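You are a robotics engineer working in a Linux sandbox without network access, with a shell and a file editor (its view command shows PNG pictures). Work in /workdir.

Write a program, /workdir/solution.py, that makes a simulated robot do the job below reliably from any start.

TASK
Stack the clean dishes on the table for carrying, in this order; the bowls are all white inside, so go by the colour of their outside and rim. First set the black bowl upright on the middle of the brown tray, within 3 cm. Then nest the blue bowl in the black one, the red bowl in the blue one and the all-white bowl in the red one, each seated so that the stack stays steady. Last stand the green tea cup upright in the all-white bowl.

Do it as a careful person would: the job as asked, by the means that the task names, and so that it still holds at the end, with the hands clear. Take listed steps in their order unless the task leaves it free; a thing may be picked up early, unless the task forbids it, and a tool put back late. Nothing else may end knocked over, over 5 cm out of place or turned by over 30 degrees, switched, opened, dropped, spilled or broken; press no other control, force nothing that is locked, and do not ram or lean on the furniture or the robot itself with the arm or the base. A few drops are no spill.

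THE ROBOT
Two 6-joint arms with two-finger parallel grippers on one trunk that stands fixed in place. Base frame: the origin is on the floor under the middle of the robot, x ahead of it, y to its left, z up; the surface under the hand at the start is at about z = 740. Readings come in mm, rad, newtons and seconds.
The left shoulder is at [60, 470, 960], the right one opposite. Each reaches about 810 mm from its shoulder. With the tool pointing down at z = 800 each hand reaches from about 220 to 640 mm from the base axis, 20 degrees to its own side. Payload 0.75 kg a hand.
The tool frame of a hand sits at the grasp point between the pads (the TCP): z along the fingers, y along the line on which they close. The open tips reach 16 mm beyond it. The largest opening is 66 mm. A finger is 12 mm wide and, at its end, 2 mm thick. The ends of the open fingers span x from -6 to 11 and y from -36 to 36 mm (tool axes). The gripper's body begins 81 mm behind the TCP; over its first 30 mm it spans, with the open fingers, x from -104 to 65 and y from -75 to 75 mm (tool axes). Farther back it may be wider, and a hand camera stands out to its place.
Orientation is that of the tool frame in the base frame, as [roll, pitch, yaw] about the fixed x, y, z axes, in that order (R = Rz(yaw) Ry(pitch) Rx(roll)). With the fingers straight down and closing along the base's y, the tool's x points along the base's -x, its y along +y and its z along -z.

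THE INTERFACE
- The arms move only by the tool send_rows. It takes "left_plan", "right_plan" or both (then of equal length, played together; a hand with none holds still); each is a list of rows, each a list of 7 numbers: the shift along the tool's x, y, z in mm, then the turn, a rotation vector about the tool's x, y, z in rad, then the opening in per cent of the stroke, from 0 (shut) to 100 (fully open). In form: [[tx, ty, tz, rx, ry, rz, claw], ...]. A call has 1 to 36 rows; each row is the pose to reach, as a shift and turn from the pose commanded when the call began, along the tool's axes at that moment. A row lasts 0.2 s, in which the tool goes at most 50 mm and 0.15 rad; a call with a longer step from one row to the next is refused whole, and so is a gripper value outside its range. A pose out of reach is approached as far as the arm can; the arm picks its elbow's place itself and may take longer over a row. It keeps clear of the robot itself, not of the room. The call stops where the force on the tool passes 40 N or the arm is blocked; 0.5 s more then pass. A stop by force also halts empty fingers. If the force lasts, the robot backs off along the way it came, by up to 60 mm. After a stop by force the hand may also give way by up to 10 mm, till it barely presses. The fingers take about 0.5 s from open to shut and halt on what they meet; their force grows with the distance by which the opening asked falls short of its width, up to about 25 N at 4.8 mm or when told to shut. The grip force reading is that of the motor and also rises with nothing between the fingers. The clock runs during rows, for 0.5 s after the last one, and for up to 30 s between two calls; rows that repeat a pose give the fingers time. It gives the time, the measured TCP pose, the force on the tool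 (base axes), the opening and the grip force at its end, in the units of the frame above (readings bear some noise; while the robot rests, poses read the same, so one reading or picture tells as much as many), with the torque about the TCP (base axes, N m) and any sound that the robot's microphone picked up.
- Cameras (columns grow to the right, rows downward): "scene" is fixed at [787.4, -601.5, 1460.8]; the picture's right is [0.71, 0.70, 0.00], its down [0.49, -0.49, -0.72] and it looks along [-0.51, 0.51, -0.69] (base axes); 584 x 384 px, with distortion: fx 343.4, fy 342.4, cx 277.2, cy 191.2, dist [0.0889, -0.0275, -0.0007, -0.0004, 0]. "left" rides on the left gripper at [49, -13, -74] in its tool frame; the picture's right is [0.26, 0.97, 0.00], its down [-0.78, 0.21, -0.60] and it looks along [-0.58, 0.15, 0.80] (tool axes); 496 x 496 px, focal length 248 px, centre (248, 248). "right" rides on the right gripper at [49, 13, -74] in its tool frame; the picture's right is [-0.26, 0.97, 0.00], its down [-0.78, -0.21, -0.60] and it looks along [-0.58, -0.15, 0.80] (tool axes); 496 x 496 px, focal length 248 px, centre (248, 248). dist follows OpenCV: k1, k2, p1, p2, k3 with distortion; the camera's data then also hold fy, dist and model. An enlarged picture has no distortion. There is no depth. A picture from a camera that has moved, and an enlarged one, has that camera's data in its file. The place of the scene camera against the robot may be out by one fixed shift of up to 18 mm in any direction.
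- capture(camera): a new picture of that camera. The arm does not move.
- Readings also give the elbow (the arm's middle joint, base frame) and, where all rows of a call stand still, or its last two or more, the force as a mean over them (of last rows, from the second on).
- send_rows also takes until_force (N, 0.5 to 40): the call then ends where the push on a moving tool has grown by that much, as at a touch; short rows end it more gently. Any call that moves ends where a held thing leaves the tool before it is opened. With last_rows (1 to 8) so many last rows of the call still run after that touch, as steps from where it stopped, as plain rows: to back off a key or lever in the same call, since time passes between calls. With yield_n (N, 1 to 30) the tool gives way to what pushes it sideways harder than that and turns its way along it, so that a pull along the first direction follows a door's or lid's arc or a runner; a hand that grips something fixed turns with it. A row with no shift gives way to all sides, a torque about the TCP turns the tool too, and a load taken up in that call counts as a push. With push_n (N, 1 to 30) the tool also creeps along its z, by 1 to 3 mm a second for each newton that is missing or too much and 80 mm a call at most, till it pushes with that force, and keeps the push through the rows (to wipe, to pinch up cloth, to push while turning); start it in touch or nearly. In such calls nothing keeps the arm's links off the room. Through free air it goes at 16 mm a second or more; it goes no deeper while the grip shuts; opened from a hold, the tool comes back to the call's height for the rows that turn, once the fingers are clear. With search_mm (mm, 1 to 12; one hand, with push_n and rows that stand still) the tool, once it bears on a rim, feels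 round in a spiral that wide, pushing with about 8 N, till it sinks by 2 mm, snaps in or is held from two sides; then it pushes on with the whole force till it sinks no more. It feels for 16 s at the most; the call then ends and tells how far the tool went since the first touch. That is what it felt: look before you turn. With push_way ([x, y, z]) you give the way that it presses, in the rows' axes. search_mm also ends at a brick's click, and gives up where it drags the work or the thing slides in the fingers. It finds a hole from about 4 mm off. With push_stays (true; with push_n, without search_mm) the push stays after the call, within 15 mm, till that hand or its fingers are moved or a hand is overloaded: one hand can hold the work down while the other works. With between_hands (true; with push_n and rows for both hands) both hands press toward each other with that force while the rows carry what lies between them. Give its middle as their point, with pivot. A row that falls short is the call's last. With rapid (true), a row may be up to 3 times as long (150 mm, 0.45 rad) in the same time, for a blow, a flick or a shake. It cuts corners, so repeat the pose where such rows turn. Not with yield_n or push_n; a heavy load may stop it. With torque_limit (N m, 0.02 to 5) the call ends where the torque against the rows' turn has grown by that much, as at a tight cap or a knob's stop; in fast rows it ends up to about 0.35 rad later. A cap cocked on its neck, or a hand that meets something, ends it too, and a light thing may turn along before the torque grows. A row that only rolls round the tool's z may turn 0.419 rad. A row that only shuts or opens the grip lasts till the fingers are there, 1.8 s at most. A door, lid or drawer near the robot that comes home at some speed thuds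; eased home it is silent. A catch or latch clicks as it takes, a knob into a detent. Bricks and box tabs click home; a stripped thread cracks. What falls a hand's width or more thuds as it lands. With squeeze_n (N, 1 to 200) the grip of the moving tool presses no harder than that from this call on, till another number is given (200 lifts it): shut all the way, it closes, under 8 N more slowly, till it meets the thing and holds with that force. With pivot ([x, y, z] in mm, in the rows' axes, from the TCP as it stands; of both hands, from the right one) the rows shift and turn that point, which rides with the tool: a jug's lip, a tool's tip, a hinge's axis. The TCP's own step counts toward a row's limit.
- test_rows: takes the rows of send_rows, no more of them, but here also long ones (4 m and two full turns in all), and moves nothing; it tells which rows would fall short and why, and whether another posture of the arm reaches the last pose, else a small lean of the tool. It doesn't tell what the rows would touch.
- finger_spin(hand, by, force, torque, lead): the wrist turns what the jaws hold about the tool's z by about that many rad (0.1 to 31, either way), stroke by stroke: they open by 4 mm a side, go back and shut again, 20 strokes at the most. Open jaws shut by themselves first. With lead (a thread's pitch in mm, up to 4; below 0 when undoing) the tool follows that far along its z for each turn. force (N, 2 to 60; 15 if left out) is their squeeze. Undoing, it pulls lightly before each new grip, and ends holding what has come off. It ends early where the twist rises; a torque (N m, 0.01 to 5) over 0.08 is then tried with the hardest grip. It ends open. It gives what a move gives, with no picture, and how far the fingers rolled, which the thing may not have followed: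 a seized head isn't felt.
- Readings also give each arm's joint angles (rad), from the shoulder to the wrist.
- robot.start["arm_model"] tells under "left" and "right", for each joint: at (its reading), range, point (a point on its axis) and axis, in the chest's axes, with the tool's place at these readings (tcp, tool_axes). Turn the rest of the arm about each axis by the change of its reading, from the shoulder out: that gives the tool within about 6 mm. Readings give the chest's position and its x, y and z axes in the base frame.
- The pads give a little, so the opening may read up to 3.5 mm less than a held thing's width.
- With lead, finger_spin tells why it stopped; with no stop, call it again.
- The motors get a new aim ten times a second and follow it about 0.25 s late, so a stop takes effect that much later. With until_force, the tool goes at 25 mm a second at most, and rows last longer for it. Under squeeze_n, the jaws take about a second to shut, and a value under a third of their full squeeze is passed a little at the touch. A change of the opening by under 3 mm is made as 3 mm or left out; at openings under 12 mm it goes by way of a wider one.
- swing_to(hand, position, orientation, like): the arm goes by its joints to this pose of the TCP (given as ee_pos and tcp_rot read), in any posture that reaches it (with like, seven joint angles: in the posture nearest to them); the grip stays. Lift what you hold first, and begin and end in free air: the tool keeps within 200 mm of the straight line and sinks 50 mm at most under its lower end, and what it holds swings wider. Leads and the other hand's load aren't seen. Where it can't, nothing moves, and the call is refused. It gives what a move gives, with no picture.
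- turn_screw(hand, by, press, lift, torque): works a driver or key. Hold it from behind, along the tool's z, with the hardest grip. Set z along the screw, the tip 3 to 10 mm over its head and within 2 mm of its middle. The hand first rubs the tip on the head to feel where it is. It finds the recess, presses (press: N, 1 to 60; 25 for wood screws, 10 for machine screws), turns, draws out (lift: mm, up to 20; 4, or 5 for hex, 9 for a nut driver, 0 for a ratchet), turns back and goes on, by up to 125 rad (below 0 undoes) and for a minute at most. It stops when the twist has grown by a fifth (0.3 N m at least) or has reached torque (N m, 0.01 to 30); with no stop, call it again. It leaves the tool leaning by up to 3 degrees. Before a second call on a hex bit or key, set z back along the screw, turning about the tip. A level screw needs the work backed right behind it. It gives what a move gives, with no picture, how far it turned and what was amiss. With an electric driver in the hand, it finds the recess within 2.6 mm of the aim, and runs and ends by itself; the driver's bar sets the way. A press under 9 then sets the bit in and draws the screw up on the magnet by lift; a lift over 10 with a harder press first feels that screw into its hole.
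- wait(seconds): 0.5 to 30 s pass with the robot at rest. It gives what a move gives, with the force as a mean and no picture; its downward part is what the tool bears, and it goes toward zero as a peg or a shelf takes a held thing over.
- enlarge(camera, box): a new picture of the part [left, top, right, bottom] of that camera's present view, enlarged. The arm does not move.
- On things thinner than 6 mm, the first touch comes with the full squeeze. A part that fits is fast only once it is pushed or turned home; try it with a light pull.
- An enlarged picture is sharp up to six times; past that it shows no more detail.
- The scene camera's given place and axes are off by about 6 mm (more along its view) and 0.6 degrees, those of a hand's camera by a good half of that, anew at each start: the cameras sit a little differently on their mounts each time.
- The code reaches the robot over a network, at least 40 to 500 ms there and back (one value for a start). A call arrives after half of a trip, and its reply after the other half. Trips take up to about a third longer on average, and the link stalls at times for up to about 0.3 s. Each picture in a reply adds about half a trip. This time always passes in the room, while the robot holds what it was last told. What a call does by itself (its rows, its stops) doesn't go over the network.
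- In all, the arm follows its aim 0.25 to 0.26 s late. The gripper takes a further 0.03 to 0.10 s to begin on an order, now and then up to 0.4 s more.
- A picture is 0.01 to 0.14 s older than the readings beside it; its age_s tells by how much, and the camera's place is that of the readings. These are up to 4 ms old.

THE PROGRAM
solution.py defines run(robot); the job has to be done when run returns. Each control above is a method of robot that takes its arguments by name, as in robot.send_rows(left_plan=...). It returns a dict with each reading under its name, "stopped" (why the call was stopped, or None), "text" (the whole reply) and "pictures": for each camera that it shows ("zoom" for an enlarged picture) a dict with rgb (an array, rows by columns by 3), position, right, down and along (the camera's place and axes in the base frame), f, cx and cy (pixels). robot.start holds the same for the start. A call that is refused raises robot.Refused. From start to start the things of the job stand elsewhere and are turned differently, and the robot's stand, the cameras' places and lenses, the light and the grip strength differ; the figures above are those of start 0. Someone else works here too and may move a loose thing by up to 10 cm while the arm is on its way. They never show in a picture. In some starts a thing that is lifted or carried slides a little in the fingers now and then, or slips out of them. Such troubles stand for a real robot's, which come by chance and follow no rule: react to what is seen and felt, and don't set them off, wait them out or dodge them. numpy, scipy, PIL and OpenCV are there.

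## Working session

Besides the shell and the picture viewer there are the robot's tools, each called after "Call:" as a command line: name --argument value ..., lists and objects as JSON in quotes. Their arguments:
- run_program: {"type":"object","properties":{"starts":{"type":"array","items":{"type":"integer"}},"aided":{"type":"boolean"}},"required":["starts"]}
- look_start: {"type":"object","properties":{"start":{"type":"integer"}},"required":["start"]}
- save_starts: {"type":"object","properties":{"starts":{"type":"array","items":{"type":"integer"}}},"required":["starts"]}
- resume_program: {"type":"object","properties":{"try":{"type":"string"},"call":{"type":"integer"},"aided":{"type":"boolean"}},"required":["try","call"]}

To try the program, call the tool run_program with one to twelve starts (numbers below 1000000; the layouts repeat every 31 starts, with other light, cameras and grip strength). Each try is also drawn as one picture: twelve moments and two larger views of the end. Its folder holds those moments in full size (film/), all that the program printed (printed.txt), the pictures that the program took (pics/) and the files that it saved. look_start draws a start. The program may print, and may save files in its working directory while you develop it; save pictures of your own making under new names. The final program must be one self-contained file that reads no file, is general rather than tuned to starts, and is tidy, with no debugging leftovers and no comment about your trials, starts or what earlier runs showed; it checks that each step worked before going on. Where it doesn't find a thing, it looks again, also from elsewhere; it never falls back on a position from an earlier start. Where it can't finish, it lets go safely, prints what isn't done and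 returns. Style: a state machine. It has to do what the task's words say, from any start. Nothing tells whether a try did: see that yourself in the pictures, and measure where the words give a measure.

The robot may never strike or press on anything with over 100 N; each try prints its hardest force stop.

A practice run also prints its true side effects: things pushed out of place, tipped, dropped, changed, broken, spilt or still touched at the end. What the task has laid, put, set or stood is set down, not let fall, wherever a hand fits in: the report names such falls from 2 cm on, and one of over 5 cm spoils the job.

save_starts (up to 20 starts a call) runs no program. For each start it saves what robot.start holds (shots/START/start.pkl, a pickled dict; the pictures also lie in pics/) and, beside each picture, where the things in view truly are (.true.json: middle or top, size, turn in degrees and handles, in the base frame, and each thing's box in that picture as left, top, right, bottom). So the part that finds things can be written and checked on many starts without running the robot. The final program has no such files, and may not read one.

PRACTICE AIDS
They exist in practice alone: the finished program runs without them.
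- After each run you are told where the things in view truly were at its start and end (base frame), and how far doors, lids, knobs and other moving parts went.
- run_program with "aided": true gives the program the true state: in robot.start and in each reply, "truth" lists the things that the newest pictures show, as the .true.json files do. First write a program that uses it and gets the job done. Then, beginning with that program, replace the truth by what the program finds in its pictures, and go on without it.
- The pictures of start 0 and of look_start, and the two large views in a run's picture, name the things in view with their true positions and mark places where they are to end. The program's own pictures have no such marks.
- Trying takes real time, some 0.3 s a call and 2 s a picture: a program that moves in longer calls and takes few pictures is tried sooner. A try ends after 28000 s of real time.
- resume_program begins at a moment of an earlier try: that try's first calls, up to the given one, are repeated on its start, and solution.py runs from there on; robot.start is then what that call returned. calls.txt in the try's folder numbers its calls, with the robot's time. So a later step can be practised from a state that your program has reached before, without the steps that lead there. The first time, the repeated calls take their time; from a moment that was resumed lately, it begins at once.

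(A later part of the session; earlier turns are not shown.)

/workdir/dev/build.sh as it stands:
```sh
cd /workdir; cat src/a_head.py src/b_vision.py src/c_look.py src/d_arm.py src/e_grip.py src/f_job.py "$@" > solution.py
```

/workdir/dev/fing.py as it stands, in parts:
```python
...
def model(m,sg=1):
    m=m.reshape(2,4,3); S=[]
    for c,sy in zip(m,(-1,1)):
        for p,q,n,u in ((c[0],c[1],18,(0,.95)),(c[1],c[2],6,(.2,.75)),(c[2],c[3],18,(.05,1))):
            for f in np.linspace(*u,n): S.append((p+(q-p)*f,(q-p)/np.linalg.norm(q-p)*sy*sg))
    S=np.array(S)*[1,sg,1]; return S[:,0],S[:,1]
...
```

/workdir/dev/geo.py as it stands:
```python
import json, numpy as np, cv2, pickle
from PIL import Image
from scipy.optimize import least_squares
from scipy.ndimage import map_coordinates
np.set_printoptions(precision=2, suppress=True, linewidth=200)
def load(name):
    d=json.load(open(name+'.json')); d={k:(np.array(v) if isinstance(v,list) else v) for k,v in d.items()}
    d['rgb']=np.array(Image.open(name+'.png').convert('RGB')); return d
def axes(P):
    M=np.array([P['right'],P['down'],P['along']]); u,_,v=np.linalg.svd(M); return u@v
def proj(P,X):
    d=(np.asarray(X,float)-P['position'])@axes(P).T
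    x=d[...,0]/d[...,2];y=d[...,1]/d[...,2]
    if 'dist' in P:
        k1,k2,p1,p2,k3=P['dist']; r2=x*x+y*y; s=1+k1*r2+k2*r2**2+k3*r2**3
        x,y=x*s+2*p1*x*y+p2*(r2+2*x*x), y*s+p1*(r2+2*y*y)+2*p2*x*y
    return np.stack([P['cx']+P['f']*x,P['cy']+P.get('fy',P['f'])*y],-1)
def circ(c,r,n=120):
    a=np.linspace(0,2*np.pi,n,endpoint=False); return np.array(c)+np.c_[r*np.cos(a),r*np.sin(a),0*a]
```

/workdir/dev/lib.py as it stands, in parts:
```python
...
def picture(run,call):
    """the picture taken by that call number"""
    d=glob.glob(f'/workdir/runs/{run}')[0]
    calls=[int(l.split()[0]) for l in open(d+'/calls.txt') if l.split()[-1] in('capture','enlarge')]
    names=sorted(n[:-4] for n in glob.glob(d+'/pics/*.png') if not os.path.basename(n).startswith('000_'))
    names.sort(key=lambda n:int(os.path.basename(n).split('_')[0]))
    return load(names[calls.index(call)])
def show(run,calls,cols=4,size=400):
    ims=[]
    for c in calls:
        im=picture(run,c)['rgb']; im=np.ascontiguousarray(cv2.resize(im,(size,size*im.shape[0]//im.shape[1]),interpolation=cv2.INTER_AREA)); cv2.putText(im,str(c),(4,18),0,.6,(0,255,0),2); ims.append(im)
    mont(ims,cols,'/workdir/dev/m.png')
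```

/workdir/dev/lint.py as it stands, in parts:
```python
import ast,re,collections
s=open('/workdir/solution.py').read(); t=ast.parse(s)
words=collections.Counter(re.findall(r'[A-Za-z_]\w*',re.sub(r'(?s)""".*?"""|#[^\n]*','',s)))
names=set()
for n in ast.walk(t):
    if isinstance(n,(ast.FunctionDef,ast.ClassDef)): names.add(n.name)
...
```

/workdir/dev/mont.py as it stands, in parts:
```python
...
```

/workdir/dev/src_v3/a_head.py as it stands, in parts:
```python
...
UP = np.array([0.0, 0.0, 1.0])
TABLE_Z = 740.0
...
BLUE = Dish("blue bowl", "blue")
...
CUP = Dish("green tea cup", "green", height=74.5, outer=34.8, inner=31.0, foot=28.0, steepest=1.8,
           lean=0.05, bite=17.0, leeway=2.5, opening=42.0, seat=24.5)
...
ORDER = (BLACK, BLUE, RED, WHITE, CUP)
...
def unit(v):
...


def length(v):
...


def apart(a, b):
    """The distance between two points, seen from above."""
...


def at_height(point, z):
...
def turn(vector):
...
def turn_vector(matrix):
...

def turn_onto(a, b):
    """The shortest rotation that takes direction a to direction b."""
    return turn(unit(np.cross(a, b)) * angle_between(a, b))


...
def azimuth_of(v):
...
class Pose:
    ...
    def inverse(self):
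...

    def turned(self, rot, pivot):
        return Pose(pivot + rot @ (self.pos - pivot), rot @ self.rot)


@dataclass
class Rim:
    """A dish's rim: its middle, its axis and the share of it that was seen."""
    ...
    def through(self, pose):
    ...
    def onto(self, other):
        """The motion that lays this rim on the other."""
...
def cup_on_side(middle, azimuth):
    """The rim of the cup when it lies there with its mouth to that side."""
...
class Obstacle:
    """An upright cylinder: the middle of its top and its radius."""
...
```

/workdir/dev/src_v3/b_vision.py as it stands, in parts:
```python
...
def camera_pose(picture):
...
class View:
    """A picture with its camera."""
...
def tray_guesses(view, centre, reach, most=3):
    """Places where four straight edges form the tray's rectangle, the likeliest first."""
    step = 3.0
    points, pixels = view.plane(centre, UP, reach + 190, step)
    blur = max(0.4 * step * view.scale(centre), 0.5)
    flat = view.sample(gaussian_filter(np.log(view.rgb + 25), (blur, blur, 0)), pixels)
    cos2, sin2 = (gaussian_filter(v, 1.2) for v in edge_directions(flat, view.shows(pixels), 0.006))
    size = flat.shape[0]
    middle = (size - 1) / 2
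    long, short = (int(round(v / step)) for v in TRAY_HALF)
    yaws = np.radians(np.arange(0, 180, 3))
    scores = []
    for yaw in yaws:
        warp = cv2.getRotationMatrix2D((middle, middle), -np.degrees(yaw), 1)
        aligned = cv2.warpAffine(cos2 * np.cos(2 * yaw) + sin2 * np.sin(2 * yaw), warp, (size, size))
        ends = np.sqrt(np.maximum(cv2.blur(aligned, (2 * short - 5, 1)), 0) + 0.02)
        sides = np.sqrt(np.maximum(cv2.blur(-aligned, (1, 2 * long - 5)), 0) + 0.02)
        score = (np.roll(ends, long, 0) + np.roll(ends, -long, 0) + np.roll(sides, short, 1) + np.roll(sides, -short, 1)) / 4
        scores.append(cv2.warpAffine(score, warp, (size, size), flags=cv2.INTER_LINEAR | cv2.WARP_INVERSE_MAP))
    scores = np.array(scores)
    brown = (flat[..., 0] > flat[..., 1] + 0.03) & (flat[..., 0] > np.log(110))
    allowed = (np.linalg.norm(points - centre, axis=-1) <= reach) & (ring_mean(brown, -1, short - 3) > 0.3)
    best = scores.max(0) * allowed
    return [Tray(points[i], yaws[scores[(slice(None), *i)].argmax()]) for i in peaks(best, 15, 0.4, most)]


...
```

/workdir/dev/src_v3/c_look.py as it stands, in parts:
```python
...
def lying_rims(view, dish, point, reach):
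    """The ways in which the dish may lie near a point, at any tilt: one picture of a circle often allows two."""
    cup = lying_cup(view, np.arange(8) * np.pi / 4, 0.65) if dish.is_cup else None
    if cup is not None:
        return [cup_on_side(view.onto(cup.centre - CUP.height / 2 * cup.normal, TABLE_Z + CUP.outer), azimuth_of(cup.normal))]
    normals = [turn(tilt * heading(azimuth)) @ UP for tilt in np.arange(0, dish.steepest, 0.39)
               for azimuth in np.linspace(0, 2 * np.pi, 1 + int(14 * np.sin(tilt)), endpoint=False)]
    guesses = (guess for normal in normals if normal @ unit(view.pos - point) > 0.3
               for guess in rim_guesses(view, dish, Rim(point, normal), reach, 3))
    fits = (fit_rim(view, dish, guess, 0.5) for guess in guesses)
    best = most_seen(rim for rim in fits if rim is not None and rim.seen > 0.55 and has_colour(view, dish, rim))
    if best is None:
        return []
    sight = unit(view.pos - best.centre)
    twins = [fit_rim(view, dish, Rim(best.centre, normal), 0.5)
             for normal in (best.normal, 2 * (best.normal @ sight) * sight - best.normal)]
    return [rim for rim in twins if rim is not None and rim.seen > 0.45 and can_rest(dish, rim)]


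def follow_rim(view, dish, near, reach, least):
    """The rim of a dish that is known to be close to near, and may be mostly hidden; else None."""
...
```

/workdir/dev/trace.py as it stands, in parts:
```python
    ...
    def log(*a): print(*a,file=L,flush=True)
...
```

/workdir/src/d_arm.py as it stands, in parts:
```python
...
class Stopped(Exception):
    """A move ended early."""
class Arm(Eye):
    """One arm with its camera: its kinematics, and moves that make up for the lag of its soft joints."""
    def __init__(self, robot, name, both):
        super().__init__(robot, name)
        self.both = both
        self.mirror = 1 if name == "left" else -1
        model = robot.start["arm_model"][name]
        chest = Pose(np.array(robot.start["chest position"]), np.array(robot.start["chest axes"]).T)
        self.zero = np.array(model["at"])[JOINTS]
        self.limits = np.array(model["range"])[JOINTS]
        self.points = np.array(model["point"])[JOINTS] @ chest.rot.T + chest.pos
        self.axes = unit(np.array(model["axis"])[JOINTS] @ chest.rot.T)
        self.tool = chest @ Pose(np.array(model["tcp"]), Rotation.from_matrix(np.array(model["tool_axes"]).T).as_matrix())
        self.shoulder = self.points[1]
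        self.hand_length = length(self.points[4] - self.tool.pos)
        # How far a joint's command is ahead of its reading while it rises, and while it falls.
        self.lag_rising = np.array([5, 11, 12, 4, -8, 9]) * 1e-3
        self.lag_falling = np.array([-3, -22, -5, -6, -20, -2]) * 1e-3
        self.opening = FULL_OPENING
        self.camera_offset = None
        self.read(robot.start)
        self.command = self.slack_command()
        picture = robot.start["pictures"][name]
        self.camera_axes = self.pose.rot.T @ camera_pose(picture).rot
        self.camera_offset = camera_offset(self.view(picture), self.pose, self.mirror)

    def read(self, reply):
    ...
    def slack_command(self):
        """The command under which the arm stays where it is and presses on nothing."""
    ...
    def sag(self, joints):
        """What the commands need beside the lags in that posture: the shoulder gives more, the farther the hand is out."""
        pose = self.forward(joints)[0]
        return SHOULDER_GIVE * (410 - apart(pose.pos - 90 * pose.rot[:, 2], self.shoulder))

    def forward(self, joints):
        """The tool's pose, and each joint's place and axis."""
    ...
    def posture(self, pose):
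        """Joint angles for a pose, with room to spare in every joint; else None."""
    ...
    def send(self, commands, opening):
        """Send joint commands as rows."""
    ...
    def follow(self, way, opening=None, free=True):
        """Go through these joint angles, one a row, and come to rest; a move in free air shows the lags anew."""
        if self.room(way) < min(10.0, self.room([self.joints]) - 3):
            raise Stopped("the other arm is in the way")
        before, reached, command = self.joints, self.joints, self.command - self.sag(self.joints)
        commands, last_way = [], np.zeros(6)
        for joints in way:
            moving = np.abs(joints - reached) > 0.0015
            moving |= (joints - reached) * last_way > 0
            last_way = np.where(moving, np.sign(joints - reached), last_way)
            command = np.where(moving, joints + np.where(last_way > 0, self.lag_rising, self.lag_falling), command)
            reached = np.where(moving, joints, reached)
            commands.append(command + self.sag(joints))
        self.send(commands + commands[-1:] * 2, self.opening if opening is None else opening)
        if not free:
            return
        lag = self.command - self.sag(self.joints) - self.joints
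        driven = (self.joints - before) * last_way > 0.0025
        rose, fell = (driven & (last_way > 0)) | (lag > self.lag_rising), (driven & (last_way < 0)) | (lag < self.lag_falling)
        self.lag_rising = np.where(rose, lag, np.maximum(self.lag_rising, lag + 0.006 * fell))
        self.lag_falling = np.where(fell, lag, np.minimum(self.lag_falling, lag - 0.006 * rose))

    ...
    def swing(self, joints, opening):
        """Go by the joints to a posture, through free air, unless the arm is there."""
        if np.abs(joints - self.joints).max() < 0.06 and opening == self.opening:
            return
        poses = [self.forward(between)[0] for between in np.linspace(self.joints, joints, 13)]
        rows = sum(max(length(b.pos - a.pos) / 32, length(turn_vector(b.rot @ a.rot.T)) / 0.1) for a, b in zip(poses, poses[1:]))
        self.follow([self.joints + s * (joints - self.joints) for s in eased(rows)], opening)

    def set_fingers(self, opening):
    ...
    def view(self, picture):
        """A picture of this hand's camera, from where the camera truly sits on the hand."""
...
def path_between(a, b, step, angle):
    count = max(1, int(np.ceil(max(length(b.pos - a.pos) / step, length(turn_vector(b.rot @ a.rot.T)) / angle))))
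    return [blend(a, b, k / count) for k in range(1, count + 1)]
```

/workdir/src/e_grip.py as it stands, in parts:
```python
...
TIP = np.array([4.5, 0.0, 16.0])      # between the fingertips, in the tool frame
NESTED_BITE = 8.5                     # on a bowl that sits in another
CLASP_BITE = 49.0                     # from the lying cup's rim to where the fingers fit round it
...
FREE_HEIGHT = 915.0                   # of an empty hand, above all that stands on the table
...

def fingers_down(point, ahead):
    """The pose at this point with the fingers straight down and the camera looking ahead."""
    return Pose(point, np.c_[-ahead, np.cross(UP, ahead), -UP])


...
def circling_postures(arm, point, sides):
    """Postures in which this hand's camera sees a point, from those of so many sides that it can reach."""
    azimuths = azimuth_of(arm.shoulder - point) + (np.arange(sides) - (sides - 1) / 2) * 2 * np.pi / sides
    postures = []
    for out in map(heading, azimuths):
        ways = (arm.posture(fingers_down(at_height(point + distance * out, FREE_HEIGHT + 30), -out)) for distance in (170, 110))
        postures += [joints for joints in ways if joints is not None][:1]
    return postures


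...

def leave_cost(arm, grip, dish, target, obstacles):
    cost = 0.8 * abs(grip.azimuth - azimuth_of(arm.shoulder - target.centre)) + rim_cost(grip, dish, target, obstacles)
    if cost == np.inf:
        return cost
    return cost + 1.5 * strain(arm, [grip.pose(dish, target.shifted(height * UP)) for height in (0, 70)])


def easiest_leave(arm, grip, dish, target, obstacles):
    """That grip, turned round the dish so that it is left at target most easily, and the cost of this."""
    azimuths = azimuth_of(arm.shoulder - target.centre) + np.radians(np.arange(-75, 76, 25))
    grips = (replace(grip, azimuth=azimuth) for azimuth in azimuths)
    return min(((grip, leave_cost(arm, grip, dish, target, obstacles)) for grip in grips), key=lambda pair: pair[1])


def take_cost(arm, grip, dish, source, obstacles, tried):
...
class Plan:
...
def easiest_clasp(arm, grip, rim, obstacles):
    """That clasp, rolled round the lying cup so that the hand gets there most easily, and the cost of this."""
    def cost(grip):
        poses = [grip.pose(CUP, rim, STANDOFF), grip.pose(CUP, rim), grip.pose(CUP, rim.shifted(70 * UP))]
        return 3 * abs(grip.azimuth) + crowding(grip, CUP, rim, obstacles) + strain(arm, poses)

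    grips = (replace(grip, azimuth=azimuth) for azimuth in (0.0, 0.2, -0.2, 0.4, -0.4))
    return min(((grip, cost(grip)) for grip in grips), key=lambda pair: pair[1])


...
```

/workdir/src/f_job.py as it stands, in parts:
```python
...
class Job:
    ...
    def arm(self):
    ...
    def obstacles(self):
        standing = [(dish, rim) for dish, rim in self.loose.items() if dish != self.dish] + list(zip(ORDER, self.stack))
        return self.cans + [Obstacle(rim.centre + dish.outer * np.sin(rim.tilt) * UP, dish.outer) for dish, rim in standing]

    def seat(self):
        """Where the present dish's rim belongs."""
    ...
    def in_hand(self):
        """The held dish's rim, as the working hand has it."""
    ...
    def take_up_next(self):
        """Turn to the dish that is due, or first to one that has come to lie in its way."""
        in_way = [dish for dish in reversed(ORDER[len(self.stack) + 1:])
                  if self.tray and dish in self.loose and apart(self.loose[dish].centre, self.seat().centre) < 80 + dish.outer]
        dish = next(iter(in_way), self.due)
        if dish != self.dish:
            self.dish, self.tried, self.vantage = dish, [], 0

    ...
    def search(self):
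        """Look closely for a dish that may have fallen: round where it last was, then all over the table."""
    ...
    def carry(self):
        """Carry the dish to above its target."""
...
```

```bash
cd /workdir && python - <<'E'
def sub(p,*pairs):
    s=open('src/'+p).read()
    for a,b in pairs:
        assert s.count(a)==1,(p,a,s.count(a))
        s=s.replace(a,b)
    open('src/'+p,'w').write(s)
sub('a_head.py',('''
    def turned(self, rot, pivot):
        return Pose(pivot + rot @ (self.pos - pivot), rot @ self.rot)
''',''),
('''def turn_onto(a, b):''','''def rotation_between(a, b):
    """The angle by which two poses differ."""
    return length(turn_vector(b.rot @ a.rot.T))


def turn_onto(a, b):'''))
sub('b_vision.py',('''        score = (np.roll(ends, long, 0) + np.roll(ends, -long, 0) + np.roll(sides, short, 1) + np.roll(sides, -short, 1)) / 4
''','''        score = sum(np.roll(ends, sign * long, 0) + np.roll(sides, sign * short, 1) for sign in (1, -1)) / 4
'''))
sub('c_look.py',('''        return [cup_on_side(view.onto(cup.centre - CUP.height / 2 * cup.normal, TABLE_Z + CUP.outer), azimuth_of(cup.normal))]
''','''        middle = view.onto(cup.centre - CUP.height / 2 * cup.normal, TABLE_Z + CUP.outer)
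        return [cup_on_side(middle, azimuth_of(cup.normal))]
'''))
sub('d_arm.py',('''        self.tool = chest @ Pose(np.array(model["tcp"]), Rotation.from_matrix(np.array(model["tool_axes"]).T).as_matrix())
''','''        tool_axes = Rotation.from_matrix(np.array(model["tool_axes"]).T).as_matrix()
        self.tool = chest @ Pose(np.array(model["tcp"]), tool_axes)
'''),
('''What the commands need beside the lags in that posture: the shoulder gives more, the farther the hand is out.''','''What the commands need beside the lags: the shoulder gives more, the farther the hand is out.'''),
('''        rose, fell = (driven & (last_way > 0)) | (lag > self.lag_rising), (driven & (last_way < 0)) | (lag < self.lag_falling)
''','''        rose = (driven & (last_way > 0)) | (lag > self.lag_rising)
        fell = (driven & (last_way < 0)) | (lag < self.lag_falling)
'''),
("length(turn_vector(b.rot @ a.rot.T)) / 0.1) for","rotation_between(a, b) / 0.1) for"),
("length(turn_vector(b.rot @ a.rot.T)) / angle","rotation_between(a, b) / angle"))
sub('e_grip.py',('''        ways = (arm.posture(fingers_down(at_height(point + distance * out, FREE_HEIGHT + 30), -out)) for distance in (170, 110))
''','''        ways = (arm.posture(fingers_down(at_height(point + distance * out, FREE_HEIGHT + 30), -out))
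                for distance in (170, 110))
'''),
('''    grips = (replace(grip, azimuth=azimuth) for azimuth in azimuths)
    return min(((grip, leave_cost(arm, grip, dish, target, obstacles)) for grip in grips), key=lambda pair: pair[1])
''','''    return cheapest(grip, azimuths, lambda grip: leave_cost(arm, grip, dish, target, obstacles))
'''),
('''    grips = (replace(grip, azimuth=azimuth) for azimuth in azimuths)
    return min(((grip, take_cost(arm, grip, dish, source, obstacles, tried)) for grip in grips), key=lambda pair: pair[1])
''','''    return cheapest(grip, azimuths, lambda grip: take_cost(arm, grip, dish, source, obstacles, tried))
'''),
('''    grips = (replace(grip, azimuth=azimuth) for azimuth in (0.0, 0.2, -0.2, 0.4, -0.4))
    return min(((grip, cost(grip)) for grip in grips), key=lambda pair: pair[1])
''','''    return cheapest(grip, (0.0, 0.2, -0.2, 0.4, -0.4), cost)
'''),
('''def leave_cost(''','''def cheapest(grip, azimuths, cost):
    """The grip at that one of the azimuths where it costs least, and its cost."""
    grips = (replace(grip, azimuth=azimuth) for azimuth in azimuths)
    return min(((grip, cost(grip)) for grip in grips), key=lambda pair: pair[1])


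def leave_cost('''))
sub('f_job.py',('''        standing = [(dish, rim) for dish, rim in self.loose.items() if dish != self.dish] + list(zip(ORDER, self.stack))
        return self.cans + [Obstacle(rim.centre + dish.outer * np.sin(rim.tilt) * UP, dish.outer) for dish, rim in standing]
''','''        """All that is known to stand on the table, but for the present dish."""
        others = {dish: rim for dish, rim in self.loose.items() if dish != self.dish} | dict(zip(ORDER, self.stack))
        return self.cans + [Obstacle(rim.centre + dish.outer * np.sin(rim.tilt) * UP, dish.outer)
                            for dish, rim in others.items()]
'''),
('''        in_way = [dish for dish in reversed(ORDER[len(self.stack) + 1:])
                  if self.tray and dish in self.loose and apart(self.loose[dish].centre, self.seat().centre) < 80 + dish.outer]
        dish = next(iter(in_way), self.due)
''','''        later = [dish for dish in ORDER[len(self.stack) + 1:] if self.tray and dish in self.loose]
        in_way = [dish for dish in later if apart(self.loose[dish].centre, self.seat().centre) < 80 + dish.outer]
        dish = in_way[-1] if in_way else self.due
'''))
E
sh dev/build.sh; python dev/lint.py
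cat > dev/mishap2.py <<'E'

def HOOK(job,log):
    """practice: let one dish (by start) fall near the end of its carry or halfway"""
    rng=np.random.default_rng(); aim=job.aim; carry=job.carry; done=set()
    victims={ORDER[i] for i in rng.choice(5,2,replace=False,p=[.1,.2,.2,.2,.3])}
    glide=Arm.glide
    def c2():
        if job.dish in victims and job.dish not in done:
            done.add(job.dish); share=rng.uniform(.45,1.0)
            def g(a,poses,opening=None,free=True):
                Arm.glide=glide; n=max(int(len(poses)*share),1); send=a.send
                def s2(commands,opening):
                    a.send=send
                    P=[a.forward(a.command)[0]]+[a.forward(c)[0] for c in commands]
                    if len(commands)>34: send(commands[:-20],opening); commands=commands[-20:]; P=P[-21:]
                    st=P[0].inverse(); rows=[[*(st@p).pos,*turn_vector((st@p).rot),0] for p in P[1:]]
                    for r in rows[-5:]: r[6]=22
                    try: rep=a.robot.send_rows(**{a.name+'_plan':np.round(rows,5).tolist()})
                    except job.robot.Refused: send(commands,opening); a.set_fingers(15)
                    else: a.read(rep); a.command=np.array(commands[-1]) if not rep['stopped'] else a.slack_command()
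                a.send=s2; glide(a,poses[:n],free=False); a.set_fingers(0)
                log('   MISHAP',job.dish.colour,share,job.in_hand().centre); print('MISHAP',job.dish.colour,round(share,2))
                raise Stopped('practice mishap')
            Arm.glide=g
        return carry()
    job.carry=c2
E
sh dev/build.sh dev/trace.py dev/mishap2.py; python -c "import solution"
```

```text
once ['__matmul__']
body_edges {'dish'}
view {'picture'}
pose {'dish'}
1734
```

Call:
run_program --starts '[143,155,156,157,158,160,161,162]' --aided true

```text
start 143: the program ran to its end; ended at 380 s after 264 calls; force stops 0; side effects: none; picture: runs/026_start143/film.png
truly, at the start (base frame, mm): rice bowl middle [340.0, 308.0, 771.0], turned -90.0 degrees; guest room tray middle [370.0, 95.0, 750.0], turned 176.0 degrees; rice bowl middle [267.0, -181.0, 771.0], turned 26.0 degrees; rice bowl middle [581.0, 299.0, 771.0], turned 73.0 degrees; rice bowl middle [494.0, -124.0, 771.0], turned 38.0 degrees; tea cup middle [610.0, 48.0, 778.0], turned -76.0 degrees
truly, at the end (base frame, mm): rice bowl middle [361.0, 88.0, 775.0], turned -170.0 degrees; guest room tray middle [371.0, 99.0, 750.0], turned 176.0 degrees; rice bowl middle [361.0, 88.0, 788.0], turned 46.0 degrees; rice bowl middle [361.0, 88.0, 801.0], turned -62.0 degrees; rice bowl middle [361.0, 88.0, 815.0], turned 82.0 degrees; tea cup middle [360.0, 89.0, 833.0], turned -147.0 degrees
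MISHAP blue 0.74
setback @68 blue: a move was stopped (practice mishap)
MISHAP red 0.83
setback @132 red: a move was stopped (practice mishap)
Done: the four bowls are nested on the tray and the cup stands in the top one.

start 155: the program ran to its end; ended at 389 s after 261 calls; force stops 0; side effects: none; picture: runs/026_start155/film.png
truly, at the start (base frame, mm): rice bowl middle [258.0, 183.0, 771.0], turned -6.0 degrees; guest room tray middle [336.0, -81.0, 750.0], turned -87.0 degrees; rice bowl middle [310.0, -345.0, 771.0], turned 21.0 degrees; rice bowl middle [443.0, 195.0, 771.0], turned 141.0 degrees; rice bowl middle [555.0, -348.0, 771.0], turned -180.0 degrees; tea cup middle [595.0, -159.0, 778.0], turned -111.0 degrees
truly, at the end (base frame, mm): rice bowl middle [340.0, -83.0, 775.0], turned 43.0 degrees; guest room tray middle [335.0, -82.0, 750.0], turned -88.0 degrees; rice bowl middle [340.0, -83.0, 788.0], turned 151.0 degrees; rice bowl middle [341.0, -83.0, 810.0], turned 61.0 degrees; rice bowl middle [341.0, -83.0, 831.0], turned -140.0 degrees; tea cup middle [341.0, -82.0, 849.0], turned 22.0 degrees
MISHAP white 0.83
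setback @147 white: a move was stopped (practice mishap)
MISHAP green 0.65
setback @207 green: a move was stopped (practice mishap)
Done: the four bowls are nested on the tray and the cup stands in the top one.

start 156: the program ran to its end; ended at 628 s after 405 calls; force stops 0; side effects: cup green tipped; cup green was dropped, not set down; tea cup was let fall 15 cm into its place; picture: runs/026_start156/film.png
truly, at the start (base frame, mm): rice bowl middle [244.0, 105.0, 771.0], turned -162.0 degrees; guest room tray middle [350.0, -142.0, 750.0], turned -90.0 degrees; rice bowl middle [320.0, -395.0, 771.0], turned 13.0 degrees; rice bowl middle [384.0, 106.0, 771.0], turned 142.0 degrees; rice bowl middle [559.0, -391.0, 771.0], turned 54.0 degrees; tea cup middle [607.0, -228.0, 778.0], turned -8.0 degrees; drink can middle [670.0, 100.0, 801.0], turned -60.0 degrees; desk bell middle [750.0, -402.0, 771.0], turned -90.0 degrees
truly, at the end (base frame, mm): rice bowl middle [359.0, -143.0, 775.0], turned 89.0 degrees; guest room tray middle [350.0, -144.0, 750.0], turned -90.0 degrees; rice bowl middle [359.0, -143.0, 795.0], turned 135.0 degrees; rice bowl middle [359.0, -143.0, 808.0], turned 135.0 degrees; rice bowl middle [359.0, -143.0, 822.0], turned 135.0 degrees; tea cup middle [494.0, -153.0, 775.0], turned 84.0 degrees
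MISHAP red 0.67
setback @108 red: a move was stopped (practice mishap)
MISHAP green 0.85
setback @212 green: a move was stopped (practice mishap)
setback @292 green: the green tea cup isn't to be seen over the stack
setback @304 green: the green tea cup isn't to be seen over the stack
setback @315 green: the green tea cup isn't to be seen over the stack
setback @326 green: the green tea cup isn't to be seen over the stack
setback @337 green: the green tea cup isn't to be seen over the stack
setback @348 green: the green tea cup isn't to be seen over the stack
setback @359 green: the green tea cup isn't to be seen over the stack
setback @370 green: the green tea cup isn't to be seen over the stack
setback @381 green: the green tea cup isn't to be seen over the stack
setback @392 green: the green tea cup isn't to be seen over the stack
Not done, as the green tea cup isn't to be seen over the stack: green tea cup not stacked.

start 157: the program ran to its end; ended at 538 s after 320 calls; force stops 0; side effects: none; picture: runs/026_start157/film.png
truly, at the start (base frame, mm): rice bowl middle [275.0, 237.0, 771.0], turned -141.0 degrees; guest room tray middle [358.0, -52.0, 750.0], turned -94.0 degrees; rice bowl middle [334.0, -349.0, 771.0], turned 76.0 degrees; rice bowl middle [468.0, 229.0, 771.0], turned -143.0 degrees; rice bowl middle [511.0, -300.0, 771.0], turned 75.0 degrees; tea cup middle [620.0, -117.0, 778.0], turned 78.0 degrees; drink can middle [720.0, 150.0, 801.0], turned -60.0 degrees
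truly, at the end (base frame, mm): rice bowl middle [363.0, -60.0, 775.0], turned 138.0 degrees; guest room tray middle [354.0, -51.0, 750.0], turned -95.0 degrees; rice bowl middle [364.0, -60.0, 795.0], turned -161.0 degrees; rice bowl middle [364.0, -60.0, 815.0], turned 138.0 degrees; rice bowl middle [363.0, -60.0, 829.0], turned 138.0 degrees; tea cup middle [362.0, -60.0, 847.0], turned -57.0 degrees
setback @13 black: the fingers don't get round the black bowl's rim
MISHAP white 0.64
setback @157 white: a move was stopped (practice mishap)
MISHAP green 0.83
setback @222 green: a move was stopped (practice mishap)
Done: the four bowls are nested on the tray and the cup stands in the top one.

start 158: the program ran to its end; ended at 716 s after 425 calls; force stops 0; side effects: none; picture: runs/026_start158/film.png
truly, at the start (base frame, mm): rice bowl middle [383.0, 276.0, 771.0], turned -100.0 degrees; guest room tray middle [334.0, -58.0, 750.0], turned 100.0 degrees; rice bowl middle [340.0, -295.0, 771.0], turned -90.0 degrees; rice bowl middle [599.0, 120.0, 771.0], turned -90.0 degrees; rice bowl middle [586.0, -216.0, 771.0], turned -4.0 degrees; tea cup middle [561.0, -24.0, 778.0], turned 70.0 degrees; drink can middle [720.0, 200.0, 801.0], turned -60.0 degrees
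truly, at the end (base frame, mm): rice bowl middle [337.0, -59.0, 775.0], turned -83.0 degrees; guest room tray middle [334.0, -57.0, 750.0], turned 100.0 degrees; rice bowl middle [337.0, -59.0, 796.0], turned 8.0 degrees; rice bowl middle [337.0, -59.0, 818.0], turned 24.0 degrees; rice bowl middle [337.0, -59.0, 836.0], turned 30.0 degrees; tea cup middle [338.0, -59.0, 854.0], turned -91.0 degrees
setback @66 blue: a move was stopped (stopped in row 8 (right hand): the held thing left the tool; the commanded pose is now the measured one)
MISHAP red 0.6
setback @134 red: a move was stopped (practice mishap)
setback @209 white: a move was stopped (stopped in row 10 (right hand): the held thing left the tool; the commanded pose is now the measured one)
MISHAP green 0.84
setback @270 green: a move was stopped (practice mishap)
setback @298 green: a move was stopped (stopped in row 6 (left hand): the held thing left the tool; the commanded pose is now the measured one)
setback @327 green: the fingers missed the green tea cup
Done: the four bowls are nested on the tray and the cup stands in the top one.

start 160: the program ran to its end; ended at 508 s after 311 calls; force stops 0; side effects: none; picture: runs/026_start160/film.png
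truly, at the start (base frame, mm): rice bowl middle [263.0, 190.0, 771.0], turned -86.0 degrees; guest room tray middle [319.0, -100.0, 750.0], turned -90.0 degrees; rice bowl middle [288.0, -339.0, 771.0], turned 69.0 degrees; rice bowl middle [425.0, 168.0, 771.0], turned -46.0 degrees; rice bowl middle [477.0, -393.0, 771.0], turned -19.0 degrees; tea cup middle [618.0, -172.0, 778.0], turned 108.0 degrees; desk bell middle [719.0, -360.0, 771.0], turned -90.0 degrees
truly, at the end (base frame, mm): rice bowl middle [316.0, -89.0, 775.0], turned -63.0 degrees; guest room tray middle [319.0, -100.0, 750.0], turned -90.0 degrees; rice bowl middle [316.0, -89.0, 788.0], turned -135.0 degrees; rice bowl middle [316.0, -89.0, 809.0], turned -122.0 degrees; rice bowl middle [316.0, -89.0, 822.0], turned 94.0 degrees; tea cup middle [316.0, -87.0, 840.0], turned -159.0 degrees
MISHAP blue 0.89
setback @71 blue: a move was stopped (practice mishap)
MISHAP green 0.73
setback @215 green: a move was stopped (practice mishap)
Done: the four bowls are nested on the tray and the cup stands in the top one.

start 161: the program ran to its end; ended at 537 s after 401 calls; force stops 0; side effects: none; picture: runs/026_start161/film.png
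truly, at the start (base frame, mm): rice bowl middle [276.0, 376.0, 771.0], turned 63.0 degrees; guest room tray middle [318.0, 100.0, 750.0], turned -90.0 degrees; rice bowl middle [283.0, -185.0, 771.0], turned 123.0 degrees; rice bowl middle [565.0, 275.0, 771.0], turned 155.0 degrees; rice bowl middle [506.0, -26.0, 771.0], turned -65.0 degrees; tea cup middle [583.0, 132.0, 778.0], turned 153.0 degrees; drink can middle [720.0, 300.0, 801.0], turned -60.0 degrees
truly, at the end (base frame, mm): rice bowl middle [316.0, 101.0, 775.0], turned -127.0 degrees; guest room tray middle [316.0, 98.0, 750.0], turned -89.0 degrees; rice bowl middle [316.0, 101.0, 788.0], turned 89.0 degrees; rice bowl middle [316.0, 101.0, 810.0], turned 142.0 degrees; rice bowl middle [316.0, 101.0, 831.0], turned -53.0 degrees; tea cup middle [317.0, 100.0, 849.0], turned 71.0 degrees
MISHAP blue 0.96
setback @67 blue: a move was stopped (practice mishap)
setback @128 blue: the stack is off the tray's middle
setback @166 blue: the stack is off the tray's middle
MISHAP red 0.81
setback @273 red: a move was stopped (practice mishap)
Done: the four bowls are nested on the tray and the cup stands in the top one.

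start 162: the program ran to its end; ended at 376 s after 262 calls; force stops 0; side effects: none; picture: runs/026_start162/film.png
truly, at the start (base frame, mm): rice bowl middle [274.0, 271.0, 771.0], turned -172.0 degrees; guest room tray middle [296.0, -38.0, 750.0], turned 87.0 degrees; rice bowl middle [368.0, -284.0, 771.0], turned 56.0 degrees; rice bowl middle [485.0, 254.0, 771.0], turned 142.0 degrees; rice bowl middle [521.0, -291.0, 771.0], turned 176.0 degrees; tea cup middle [545.0, -82.0, 778.0], turned 143.0 degrees; drink can middle [670.0, 200.0, 801.0], turned -60.0 degrees
truly, at the end (base frame, mm): rice bowl middle [298.0, -39.0, 775.0], turned -106.0 degrees; guest room tray middle [295.0, -38.0, 750.0], turned 87.0 degrees; rice bowl middle [298.0, -39.0, 788.0], turned 146.0 degrees; rice bowl middle [298.0, -39.0, 801.0], turned 146.0 degrees; rice bowl middle [298.0, -39.0, 815.0], turned -70.0 degrees; tea cup middle [297.0, -37.0, 833.0], turned -21.0 degrees
MISHAP red 0.82
setback @107 red: a move was stopped (practice mishap)
MISHAP green 0.65
setback @208 green: a move was stopped (practice mishap)
Done: the four bowls are nested on the tray and the cup stands in the top one.
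```

```bash
cd /workdir && sed -n '/MISHAP green/,$p' runs/026_start156/trace.txt | cut -c1-200 | awk 'NR<75 || NR>150'; cd dev; python - <<'E'
from lib import *
show('026_start156',[284,287,290,292,301,302,304,312,313,315],5,330)
E
```

```text
   MISHAP green 0.8496903608555968 [ 405.4 -136.8  965.8]
   SETBACK a move was stopped (practice mishap)
RECOVER #212 t328
SURVEY #212 t328
   #226 stack_fault white [ 355. -146.  851.] d[-0. -1. -2.] n0.4 s0.90  TRUE [ 359 -143  822]t0y135 [ 359 -143  808]t0y135
SEARCH #226 t336
   #228 lying green at [ 355. -146.  877.] ['[ 574. -239.  775.] n[ 93. -36.   5.] s0.00'] 0.1s TRUE [ 545 -231  771]t87y82
CHOOSE #228 t336
    green right az 0/12 f1 p0.00 c6.2 tray [ 346.5 -143.5  760. ] cans [array([648.,  88., 862.])] shift [ 0.   0.  -5.7]
REACH #228 t336
   #230 reach green [ 587. -248.  774.] d[13. -9. -1.] n82.6 s0.87  TRUE [ 545 -231  771]t87y82
CLASP #230 t352
   #232 clasp green [ 584. -241.  773.] d[-3.  7. -1.] n86.4 s0.64 togo [ 2.8  7.9 46.4] TRUE [ 545 -231  771]t87y82
   #234 clasp green [ 583. -242.  772.] d[-0. -1. -1.] n87.3 s0.72 togo [-3.3 -1.5 48.3] TRUE [ 545 -231  771]t87y82
   #236 clasp green [ 583. -241.  772.] d[-0.  1. -0.] n86.3 s0.70 togo [ 0.2  1.3 24.8] TRUE [ 545 -231  771]t87y82
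   #238 clasp green [ 581. -239.  773.] d[-2.  1.  1.] n85.4 s0.53 togo [ 1.8  0.7 -0.2] TRUE [ 545 -232  771]t87y82
   #240 clasp green [ 581. -239.  773.] d[0. 0. 0.] n85.3 s0.65 togo [-0.2  0.3  0.3] TRUE [ 545 -232  771]t87y82
PINCH #240 t366
   F [16.1  8.5 -1.1] gap 64.3 z 777.0
LIFT #241 t368
   #243 feel_dish green [ 581. -237.  803.] d[ 0.  0. -0.] n85.0 s0.63 gap 64.3 bite 49.4 [-44.8   0.8   7.2] [-57.3   0.4  -0.6] TRUE [ 545 -230  801]t87y82
CARRY #243 t370
   #245 feel_dish green [ 595. -273.  825.] d[ 0. -0. -0.] n86.7 s0.75 gap 64.3 bite 49.3 [-44.8   0.9   7.3] [-57.3   0.7  -0. ] TRUE [ 598 -239  822]t89y-3
LAY_DOWN #245 t377
LET_GO #246 t379
RELEASE #254 t390
SURVEY #258 t405
   #270 stack_fault white [ 356. -145.  851.] d[ 0.  0. -1.] n0.4 s0.90  TRUE [ 359 -143  822]t0y135 [ 359 -143  808]t0y135
SEARCH #270 t405
   #272 lying green at [ 599. -272.  800.] ['[ 591. -268.  775.] n[-14. -99.   5.] s0.00'] 0.5s TRUE [ 603 -238  771]t87y1
CHOOSE #272 t405
    green right az -219/-132 f-1 p0.45 c4.8 tray [ 346.5 -143.5  760. ] cans [array([648.,  88., 862.])] shift [ 0.   0.  -5.7]
WATCH #272 t405
   #275 find_stack white [ 359. -139.  844.] d[ 0. -1. -2.] n1.8 s0.92  TRUE [ 359 -143  822]t0y135 [ 359 -143  808]t0y135
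REACH #275 t418
   #278 reach green [ 583. -273.  757.] d[ -8.  -5. -17.] n83.9 s0.88  TRUE [ 603 -238  771]t87y1
STRADDLE #278 t427
   #280 straddle green [ 587. -272.  763.] d[4. 1. 6.] n85.0 s0.69 togo [-6.3 -0.8 26.7] TRUE [ 603 -238  771]t87y1
   #282 straddle green [ 588. -269.  763.] d[1. 3. 0.] n83.5 s0.63 togo [-2.1 -1.2  3.8] TRUE [ 603 -238  771]t87y1
   #284 straddle green [ 588. -269.  763.] d[ 0. -0. -0.] n83.6 s0.60 togo [1.  1.2 1.9] TRUE [ 603 -238  771]t87y1
PINCH #284 t435
   F [-6.5 -1.2  3.1] gap 6.4 z 787.8
LIFT #285 t437
   #287 feel_dish green NONE  TRUE [ 582 -241  817]t59y55
CARRY #287 t440
   #290 feel_dish green NONE  TRUE [ 367 -152  927]t34y146 [ 359 -143  822]t0y135
AIM #290 t452
   #292 sight green NONE  TRUE [ 367 -153  927]t34y146 [ 359 -143  822]t0y135
   SETBACK the green tea cup isn't to be seen over the stack
RECOVER #292 t452
   #294 feel_dish green NONE  TRUE [ 364 -153  957]t34y146 [ 359 -143  822]t0y135
CARRY #294 t456
   #296 feel_dish green NONE  TRUE [ 368 -159  923]t34y146 [ 359 -143  822]t0y135
AIM #296 t460
STEP_ASIDE #296 t460
WATCH #297 t464
   #300 find_stack white [ 358. -138.  843.] d[-0. -3. -3.] n1.7 s0.92  TRUE [ 359 -143  822]t0y135 [ 359 -143  808]t0y135
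CARRY #300 t466
   #302 feel_dish green NONE  TRUE [ 366 -157  920]t34y147 [ 359 -143  822]t0y135
AIM #302 t471
   #304 sight green NONE  TRUE [ 366 -156  920]t34y147 [ 359 -143  822]t0y135
   SETBACK the green tea cup isn't to be seen over the stack
RECOVER #304 t471
   #306 feel_dish green NONE  TRUE [ 365 -155  950]t34y147 [ 359 -143  822]t0y135
CARRY #306 t474
   #308 feel_dish green NONE  TRUE [ 368 -159  923]t35y146 [ 359 -143  822]t0y135
AIM #308 t478
STEP_ASIDE #308 t478
WATCH #309 t482
   #311 find_stack white [ 358. -138.  844.] d[-0. -3. -3.] n1.7 s0.93  TRUE [ 359 -143  822]t0y135 [ 359 -143  808]t0y135
CARRY #311 t482
   #313 feel_dish green NONE  TRUE [ 365 -158  922]t35y147 [ 359 -143  822]t0y135
AIM #313 t486
   #315 sight green NONE  TRUE [ 365 -158  922]t35y147 [ 359 -143  822]t0y135
AIM #379 t580
   #381 sight green NONE  TRUE [ 365 -157  922]t32y137 [ 359 -143  822]t0y135
   SETBACK the green tea cup isn't to be seen over the stack
RECOVER #381 t580
   #383 feel_dish green NONE  TRUE [ 365 -157  948]t33y138 [ 359 -143  822]t0y135
CARRY #383 t584
   #385 feel_dish green NONE  TRUE [ 369 -157  925]t33y137 [ 359 -143  822]t0y135
AIM #385 t587
STEP_ASIDE #385 t587
WATCH #386 t591
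   #388 find_stack white [ 357. -138.  843.] d[-0. -2. -3.] n1.7 s0.93  TRUE [ 359 -143  822]t0y135 [ 359 -143  808]t0y135
CARRY #388 t591
   #390 feel_dish green NONE  TRUE [ 364 -157  923]t32y137 [ 359 -143  822]t0y135
AIM #390 t596
   #392 sight green NONE  TRUE [ 364 -157  923]t32y137 [ 359 -143  822]t0y135
   SETBACK the green tea cup isn't to be seen over the stack
LAY_ASIDE #392 t596
CARRY #393 t601
   #395 feel_dish green NONE  TRUE [ 522 -170  924]t32y125
AIM #395 t605
LOWER #395 t605
SET_DOWN #397 t611
   F [ 0.3  2.2 -3.8] gap 3.5 z 819.0
RELEASE #401 t617
FINISH #405 t628
REPORT #405 t628
END ['bowl[ 359 -143  775]t0y89', 'tray[ 350 -144  750]t0y-90', 'bowl[ 359 -143  795]t0y135', 'bowl[ 359 -143  808]t0y135', 'bowl[ 359 -143  822]t0y135', ' cup[ 494 -153  775]t73y84']Traceback (most recent call last):
  File "<stdin>", line 2, in <module>
  File "/workdir/dev/lib.py", line 24, in show
    im=picture(run,c)['rgb']; im=np.ascontiguousarray(cv2.resize(im,(size,size*im.shape[0]//im.shape[1]),interpolation=cv2.INTER_AREA)); cv2.putText(im,str(c),(4,18),0,.6,(0,255,0),2); ims.append(im)
       ~~~~~~~^^^^^^^
  File "/workdir/dev/lib.py", line 20, in picture
    return load(names[calls.index(call)])
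                      ~~~~~~~~~~~^^^^^^
ValueError: 301 is not in list
```

```bash
cd /workdir/dev; python - <<'E'
from lib import *
show('026_start156',[284,287,290,292,294,302,304,395],4,400)
E
cat geo.py | head -30; ls ../runs/026_start156/ ../runs/026_start156/pics | head -20
```

```text
import json, numpy as np, cv2, pickle
from PIL import Image
from scipy.optimize import least_squares
from scipy.ndimage import map_coordinates
np.set_printoptions(precision=2, suppress=True, linewidth=200)
def load(name):
    d=json.load(open(name+'.json')); d={k:(np.array(v) if isinstance(v,list) else v) for k,v in d.items()}
    d['rgb']=np.array(Image.open(name+'.png').convert('RGB')); return d
def axes(P):
    M=np.array([P['right'],P['down'],P['along']]); u,_,v=np.linalg.svd(M); return u@v
def proj(P,X):
    d=(np.asarray(X,float)-P['position'])@axes(P).T
    x=d[...,0]/d[...,2];y=d[...,1]/d[...,2]
    if 'dist' in P:
        k1,k2,p1,p2,k3=P['dist']; r2=x*x+y*y; s=1+k1*r2+k2*r2**2+k3*r2**3
        x,y=x*s+2*p1*x*y+p2*(r2+2*x*x), y*s+p1*(r2+2*y*y)+2*p2*x*y
    return np.stack([P['cx']+P['f']*x,P['cy']+P.get('fy',P['f'])*y],-1)
def circ(c,r,n=120):
    a=np.linspace(0,2*np.pi,n,endpoint=False); return np.array(c)+np.c_[r*np.cos(a),r*np.sin(a),0*a]
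../runs/026_start156/:
calls.txt
film
film.png
forces.txt
lags.txt
pics
printed.txt
solution.py
trace.txt

../runs/026_start156/pics:
000_left.json
000_left.png
000_right.json
000_right.png
000_scene.json
000_scene.png
004_scene.json
004_scene.png
```

View /workdir/dev/m.png

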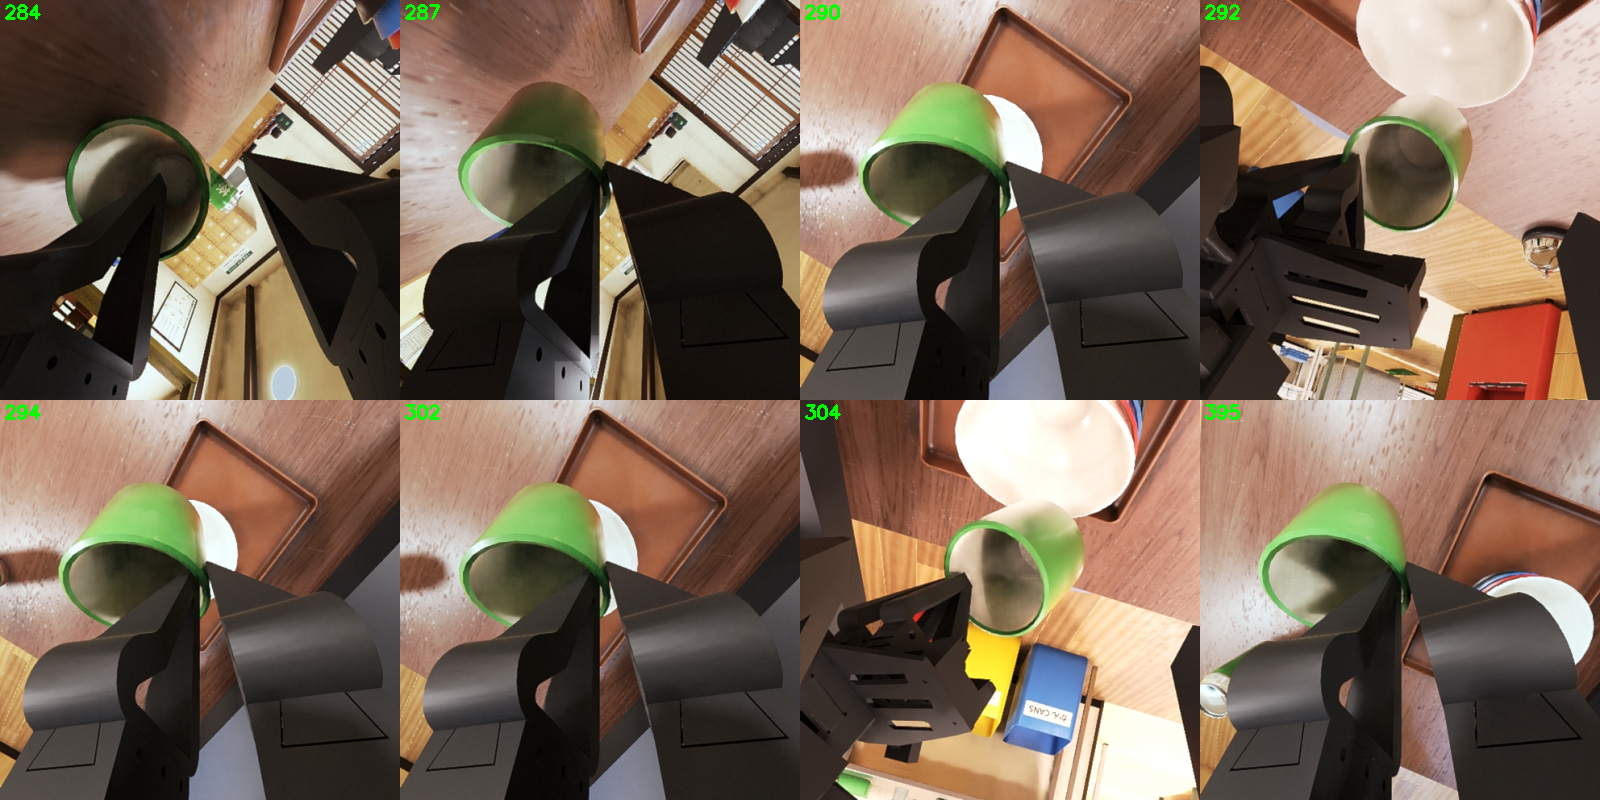

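```bash
cd /workdir && python - <<'E'
exec(open('/dev/stdin').read()) if 0 else None
open('dev/sub.py','w').write('''def sub(p,*pairs):
    s=open('/workdir/src/'+p).read()
    for a,b in pairs:
        assert s.count(a)==1,(p,a,s.count(a))
        s=s.replace(a,b)
    open('/workdir/src/'+p,'w').write(s)
''')
exec(open('dev/sub.py').read())
sub('e_grip.py',('''def fingers_down(''','''def held_rim(view, dish, held, tool):
    """The rim, in the tool's frame, of a dish that was last held so; it may have swung about the closing line."""
    best = None
    for angle in (0.0, 0.3, -0.3, 0.6, -0.6, 0.9, -0.9, 1.2, -1.2):
        swing = turn([0, angle, 0])
        guess = held.through(tool @ Pose(PINCH - swing @ PINCH, swing))
        rim = follow_rim(view, dish, guess, 20, 0.35 if angle else 0.22)
        if rim is not None and (best is None or rim.seen > best.seen + 0.08):
            best = rim
        if best is not None and best.seen > 0.45:
            break
    return best and best.through(tool.inverse())


def fingers_down('''),
('''NESTED_BITE = 8.5 ''','''PINCH = np.array([4.5, 0.0, 9.0])     # the middle of where they press
NESTED_BITE = 8.5 '''))
E
cd dev; cat > t43.py <<'E'
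from lib import *
import re,time
from multiprocessing import Pool
def tool_of(p,mirror):
    cam=camera_pose(p)
    st=pickle.load(open('/workdir/shots/0/start.pkl','rb')); h='left' if mirror>0 else 'right'
    t0=Pose(np.array(st[h+'_ee_pos']),Rotation.from_euler('xyz',st[h+'_tcp_rot']).as_matrix())
    return cam@(t0.inverse()@camera_pose(st['pictures'][h])).inverse()
def test(run,dish,mirror,c0,near,calls):
    p=picture(run,c0); r=follow_rim(View(p),dish,near,25,.25) ; held=r.through(tool_of(p,mirror).inverse()); print('held',held.centre,held.normal,r.seen)
    for c in calls:
        p=picture(run,c); t=time.time(); h=held_rim(View(p),dish,held,tool_of(p,mirror))
        print(c,h and (h.centre,h.normal,round(h.seen,2),'pitch %.2f'%np.arctan2(h.normal[0],-h.normal[2]),'tilt %.0f'%np.degrees(h.through(tool_of(p,mirror)).tilt)),'%.1fs'%(time.time()-t))
if __name__=='__main__':
    test('026_start156',CUP,-1,284,Rim(np.array([588.,-269,763]),unit(np.array([-.1,-.99,.1]))),[287,290,294,302,395])
E
python t43.py; grep -n "feel_dish.*NONE" ../runs/0[12]*/trace.txt | grep -v start156 | cut -c1-170
```

```text
held [  4.83 -30.93   2.35] [ 0.44 -0.01 -0.9 ] 0.6041666666666666
287 (array([  0.87, -30.9 ,   5.1 ]), array([-0.22, -0.07, -0.97]), 0.53, 'pitch -0.23', 'tilt 57') 0.5s
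290 (array([  0.89, -31.19,   5.56]), array([-0.19, -0.06, -0.98]), 0.6, 'pitch -0.19', 'tilt 36') 0.6s
294 (array([  0.77, -31.16,   5.66]), array([-0.2 , -0.06, -0.98]), 0.56, 'pitch -0.20', 'tilt 37') 0.7s
302 (array([  0.86, -31.2 ,   5.72]), array([-0.2 , -0.07, -0.98]), 0.6, 'pitch -0.20', 'tilt 37') 0.6s
395 (array([  1.98, -30.82,   5.87]), array([-0.18, -0.06, -0.98]), 0.64, 'pitch -0.18', 'tilt 36') 0.5s
../runs/011_start14/trace.txt:118:   #127 feel_dish red NONE  TRUE [331  89 883]t4y-67 [324 101 796]t1y-39
../runs/013_start5/trace.txt:19:   #20 feel_dish black NONE  TRUE [261 191 791]t3y-90
../runs/013_start5/trace.txt:21:   #22 feel_dish black NONE  TRUE [308 -94 851]t3y-45
../runs/020_start131/trace.txt:58:   #69 feel_dish blue NONE  TRUE [305 -46 837]t38y142 [281  16 775]t0y71
```

```bash
cd /workdir/dev; sed -n 46,60p ../runs/020_start131/trace.txt | cut -c1-200; python - <<'E'
from t43 import *
import re
L=open('/workdir/runs/020_start131/trace.txt').read().split('\n')
l=[x for x in L[:57] if 'feel_dish blue' in x][-1]; c0=int(re.search(r'#(\d+)',l)[1]); near=np.array([float(x) for x in re.search(r'\[(.*?)\]',l)[1].split()])
test('020_start131',BLUE,-1,c0,Rim(near,UP),[69])
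show('020_start131',[c0,69],2,400)
E
```

```text
WATCH #55 t65
   #58 find_stack black [291. -29. 795.] d[ 1. -2. -1.] n2.3 s0.94  TRUE [301 -41 775]t0y57
REACH #58 t78
   #60 reach blue [ 357. -286.  795.] d[-7. -8. -8.] n1.2 s0.78  TRUE [ 368 -284  771]t0y56
STRADDLE #60 t82
   #62 straddle blue [ 363. -290.  796.] d[ 5. -5.  0.] n1.3 s0.72 togo [ 1.5 -6.6 32.3] TRUE [ 368 -284  771]t0y56
   #64 straddle blue [ 364. -291.  796.] d[ 2. -1.  1.] n1.4 s0.69 togo [-1.  -3.1 -0.7] TRUE [ 368 -284  771]t0y56
PINCH #64 t88
   F [1.7 2.9 8.5] gap 3.8 z 799.7
LIFT #65 t90
   #67 feel_dish blue [ 361. -285.  812.] d[-1.  9. -2.] n3.5 s0.56 gap 3.2 bite 12.0 [ -4.4 -50.1  19.1] [ -2.7 -16.6 -54.8] TRUE [ 363 -280  787]t4y65
CARRY #67 t92
   #69 feel_dish blue NONE  TRUE [305 -46 837]t38y142 [281  16 775]t0y71
AIM #69 t100
   SETBACK the stack isn't where it was seen
held [ -5.18 -51.67  25.07] [-0.05 -0.29 -0.96] 0.5694444444444444
69 None 1.3s
```

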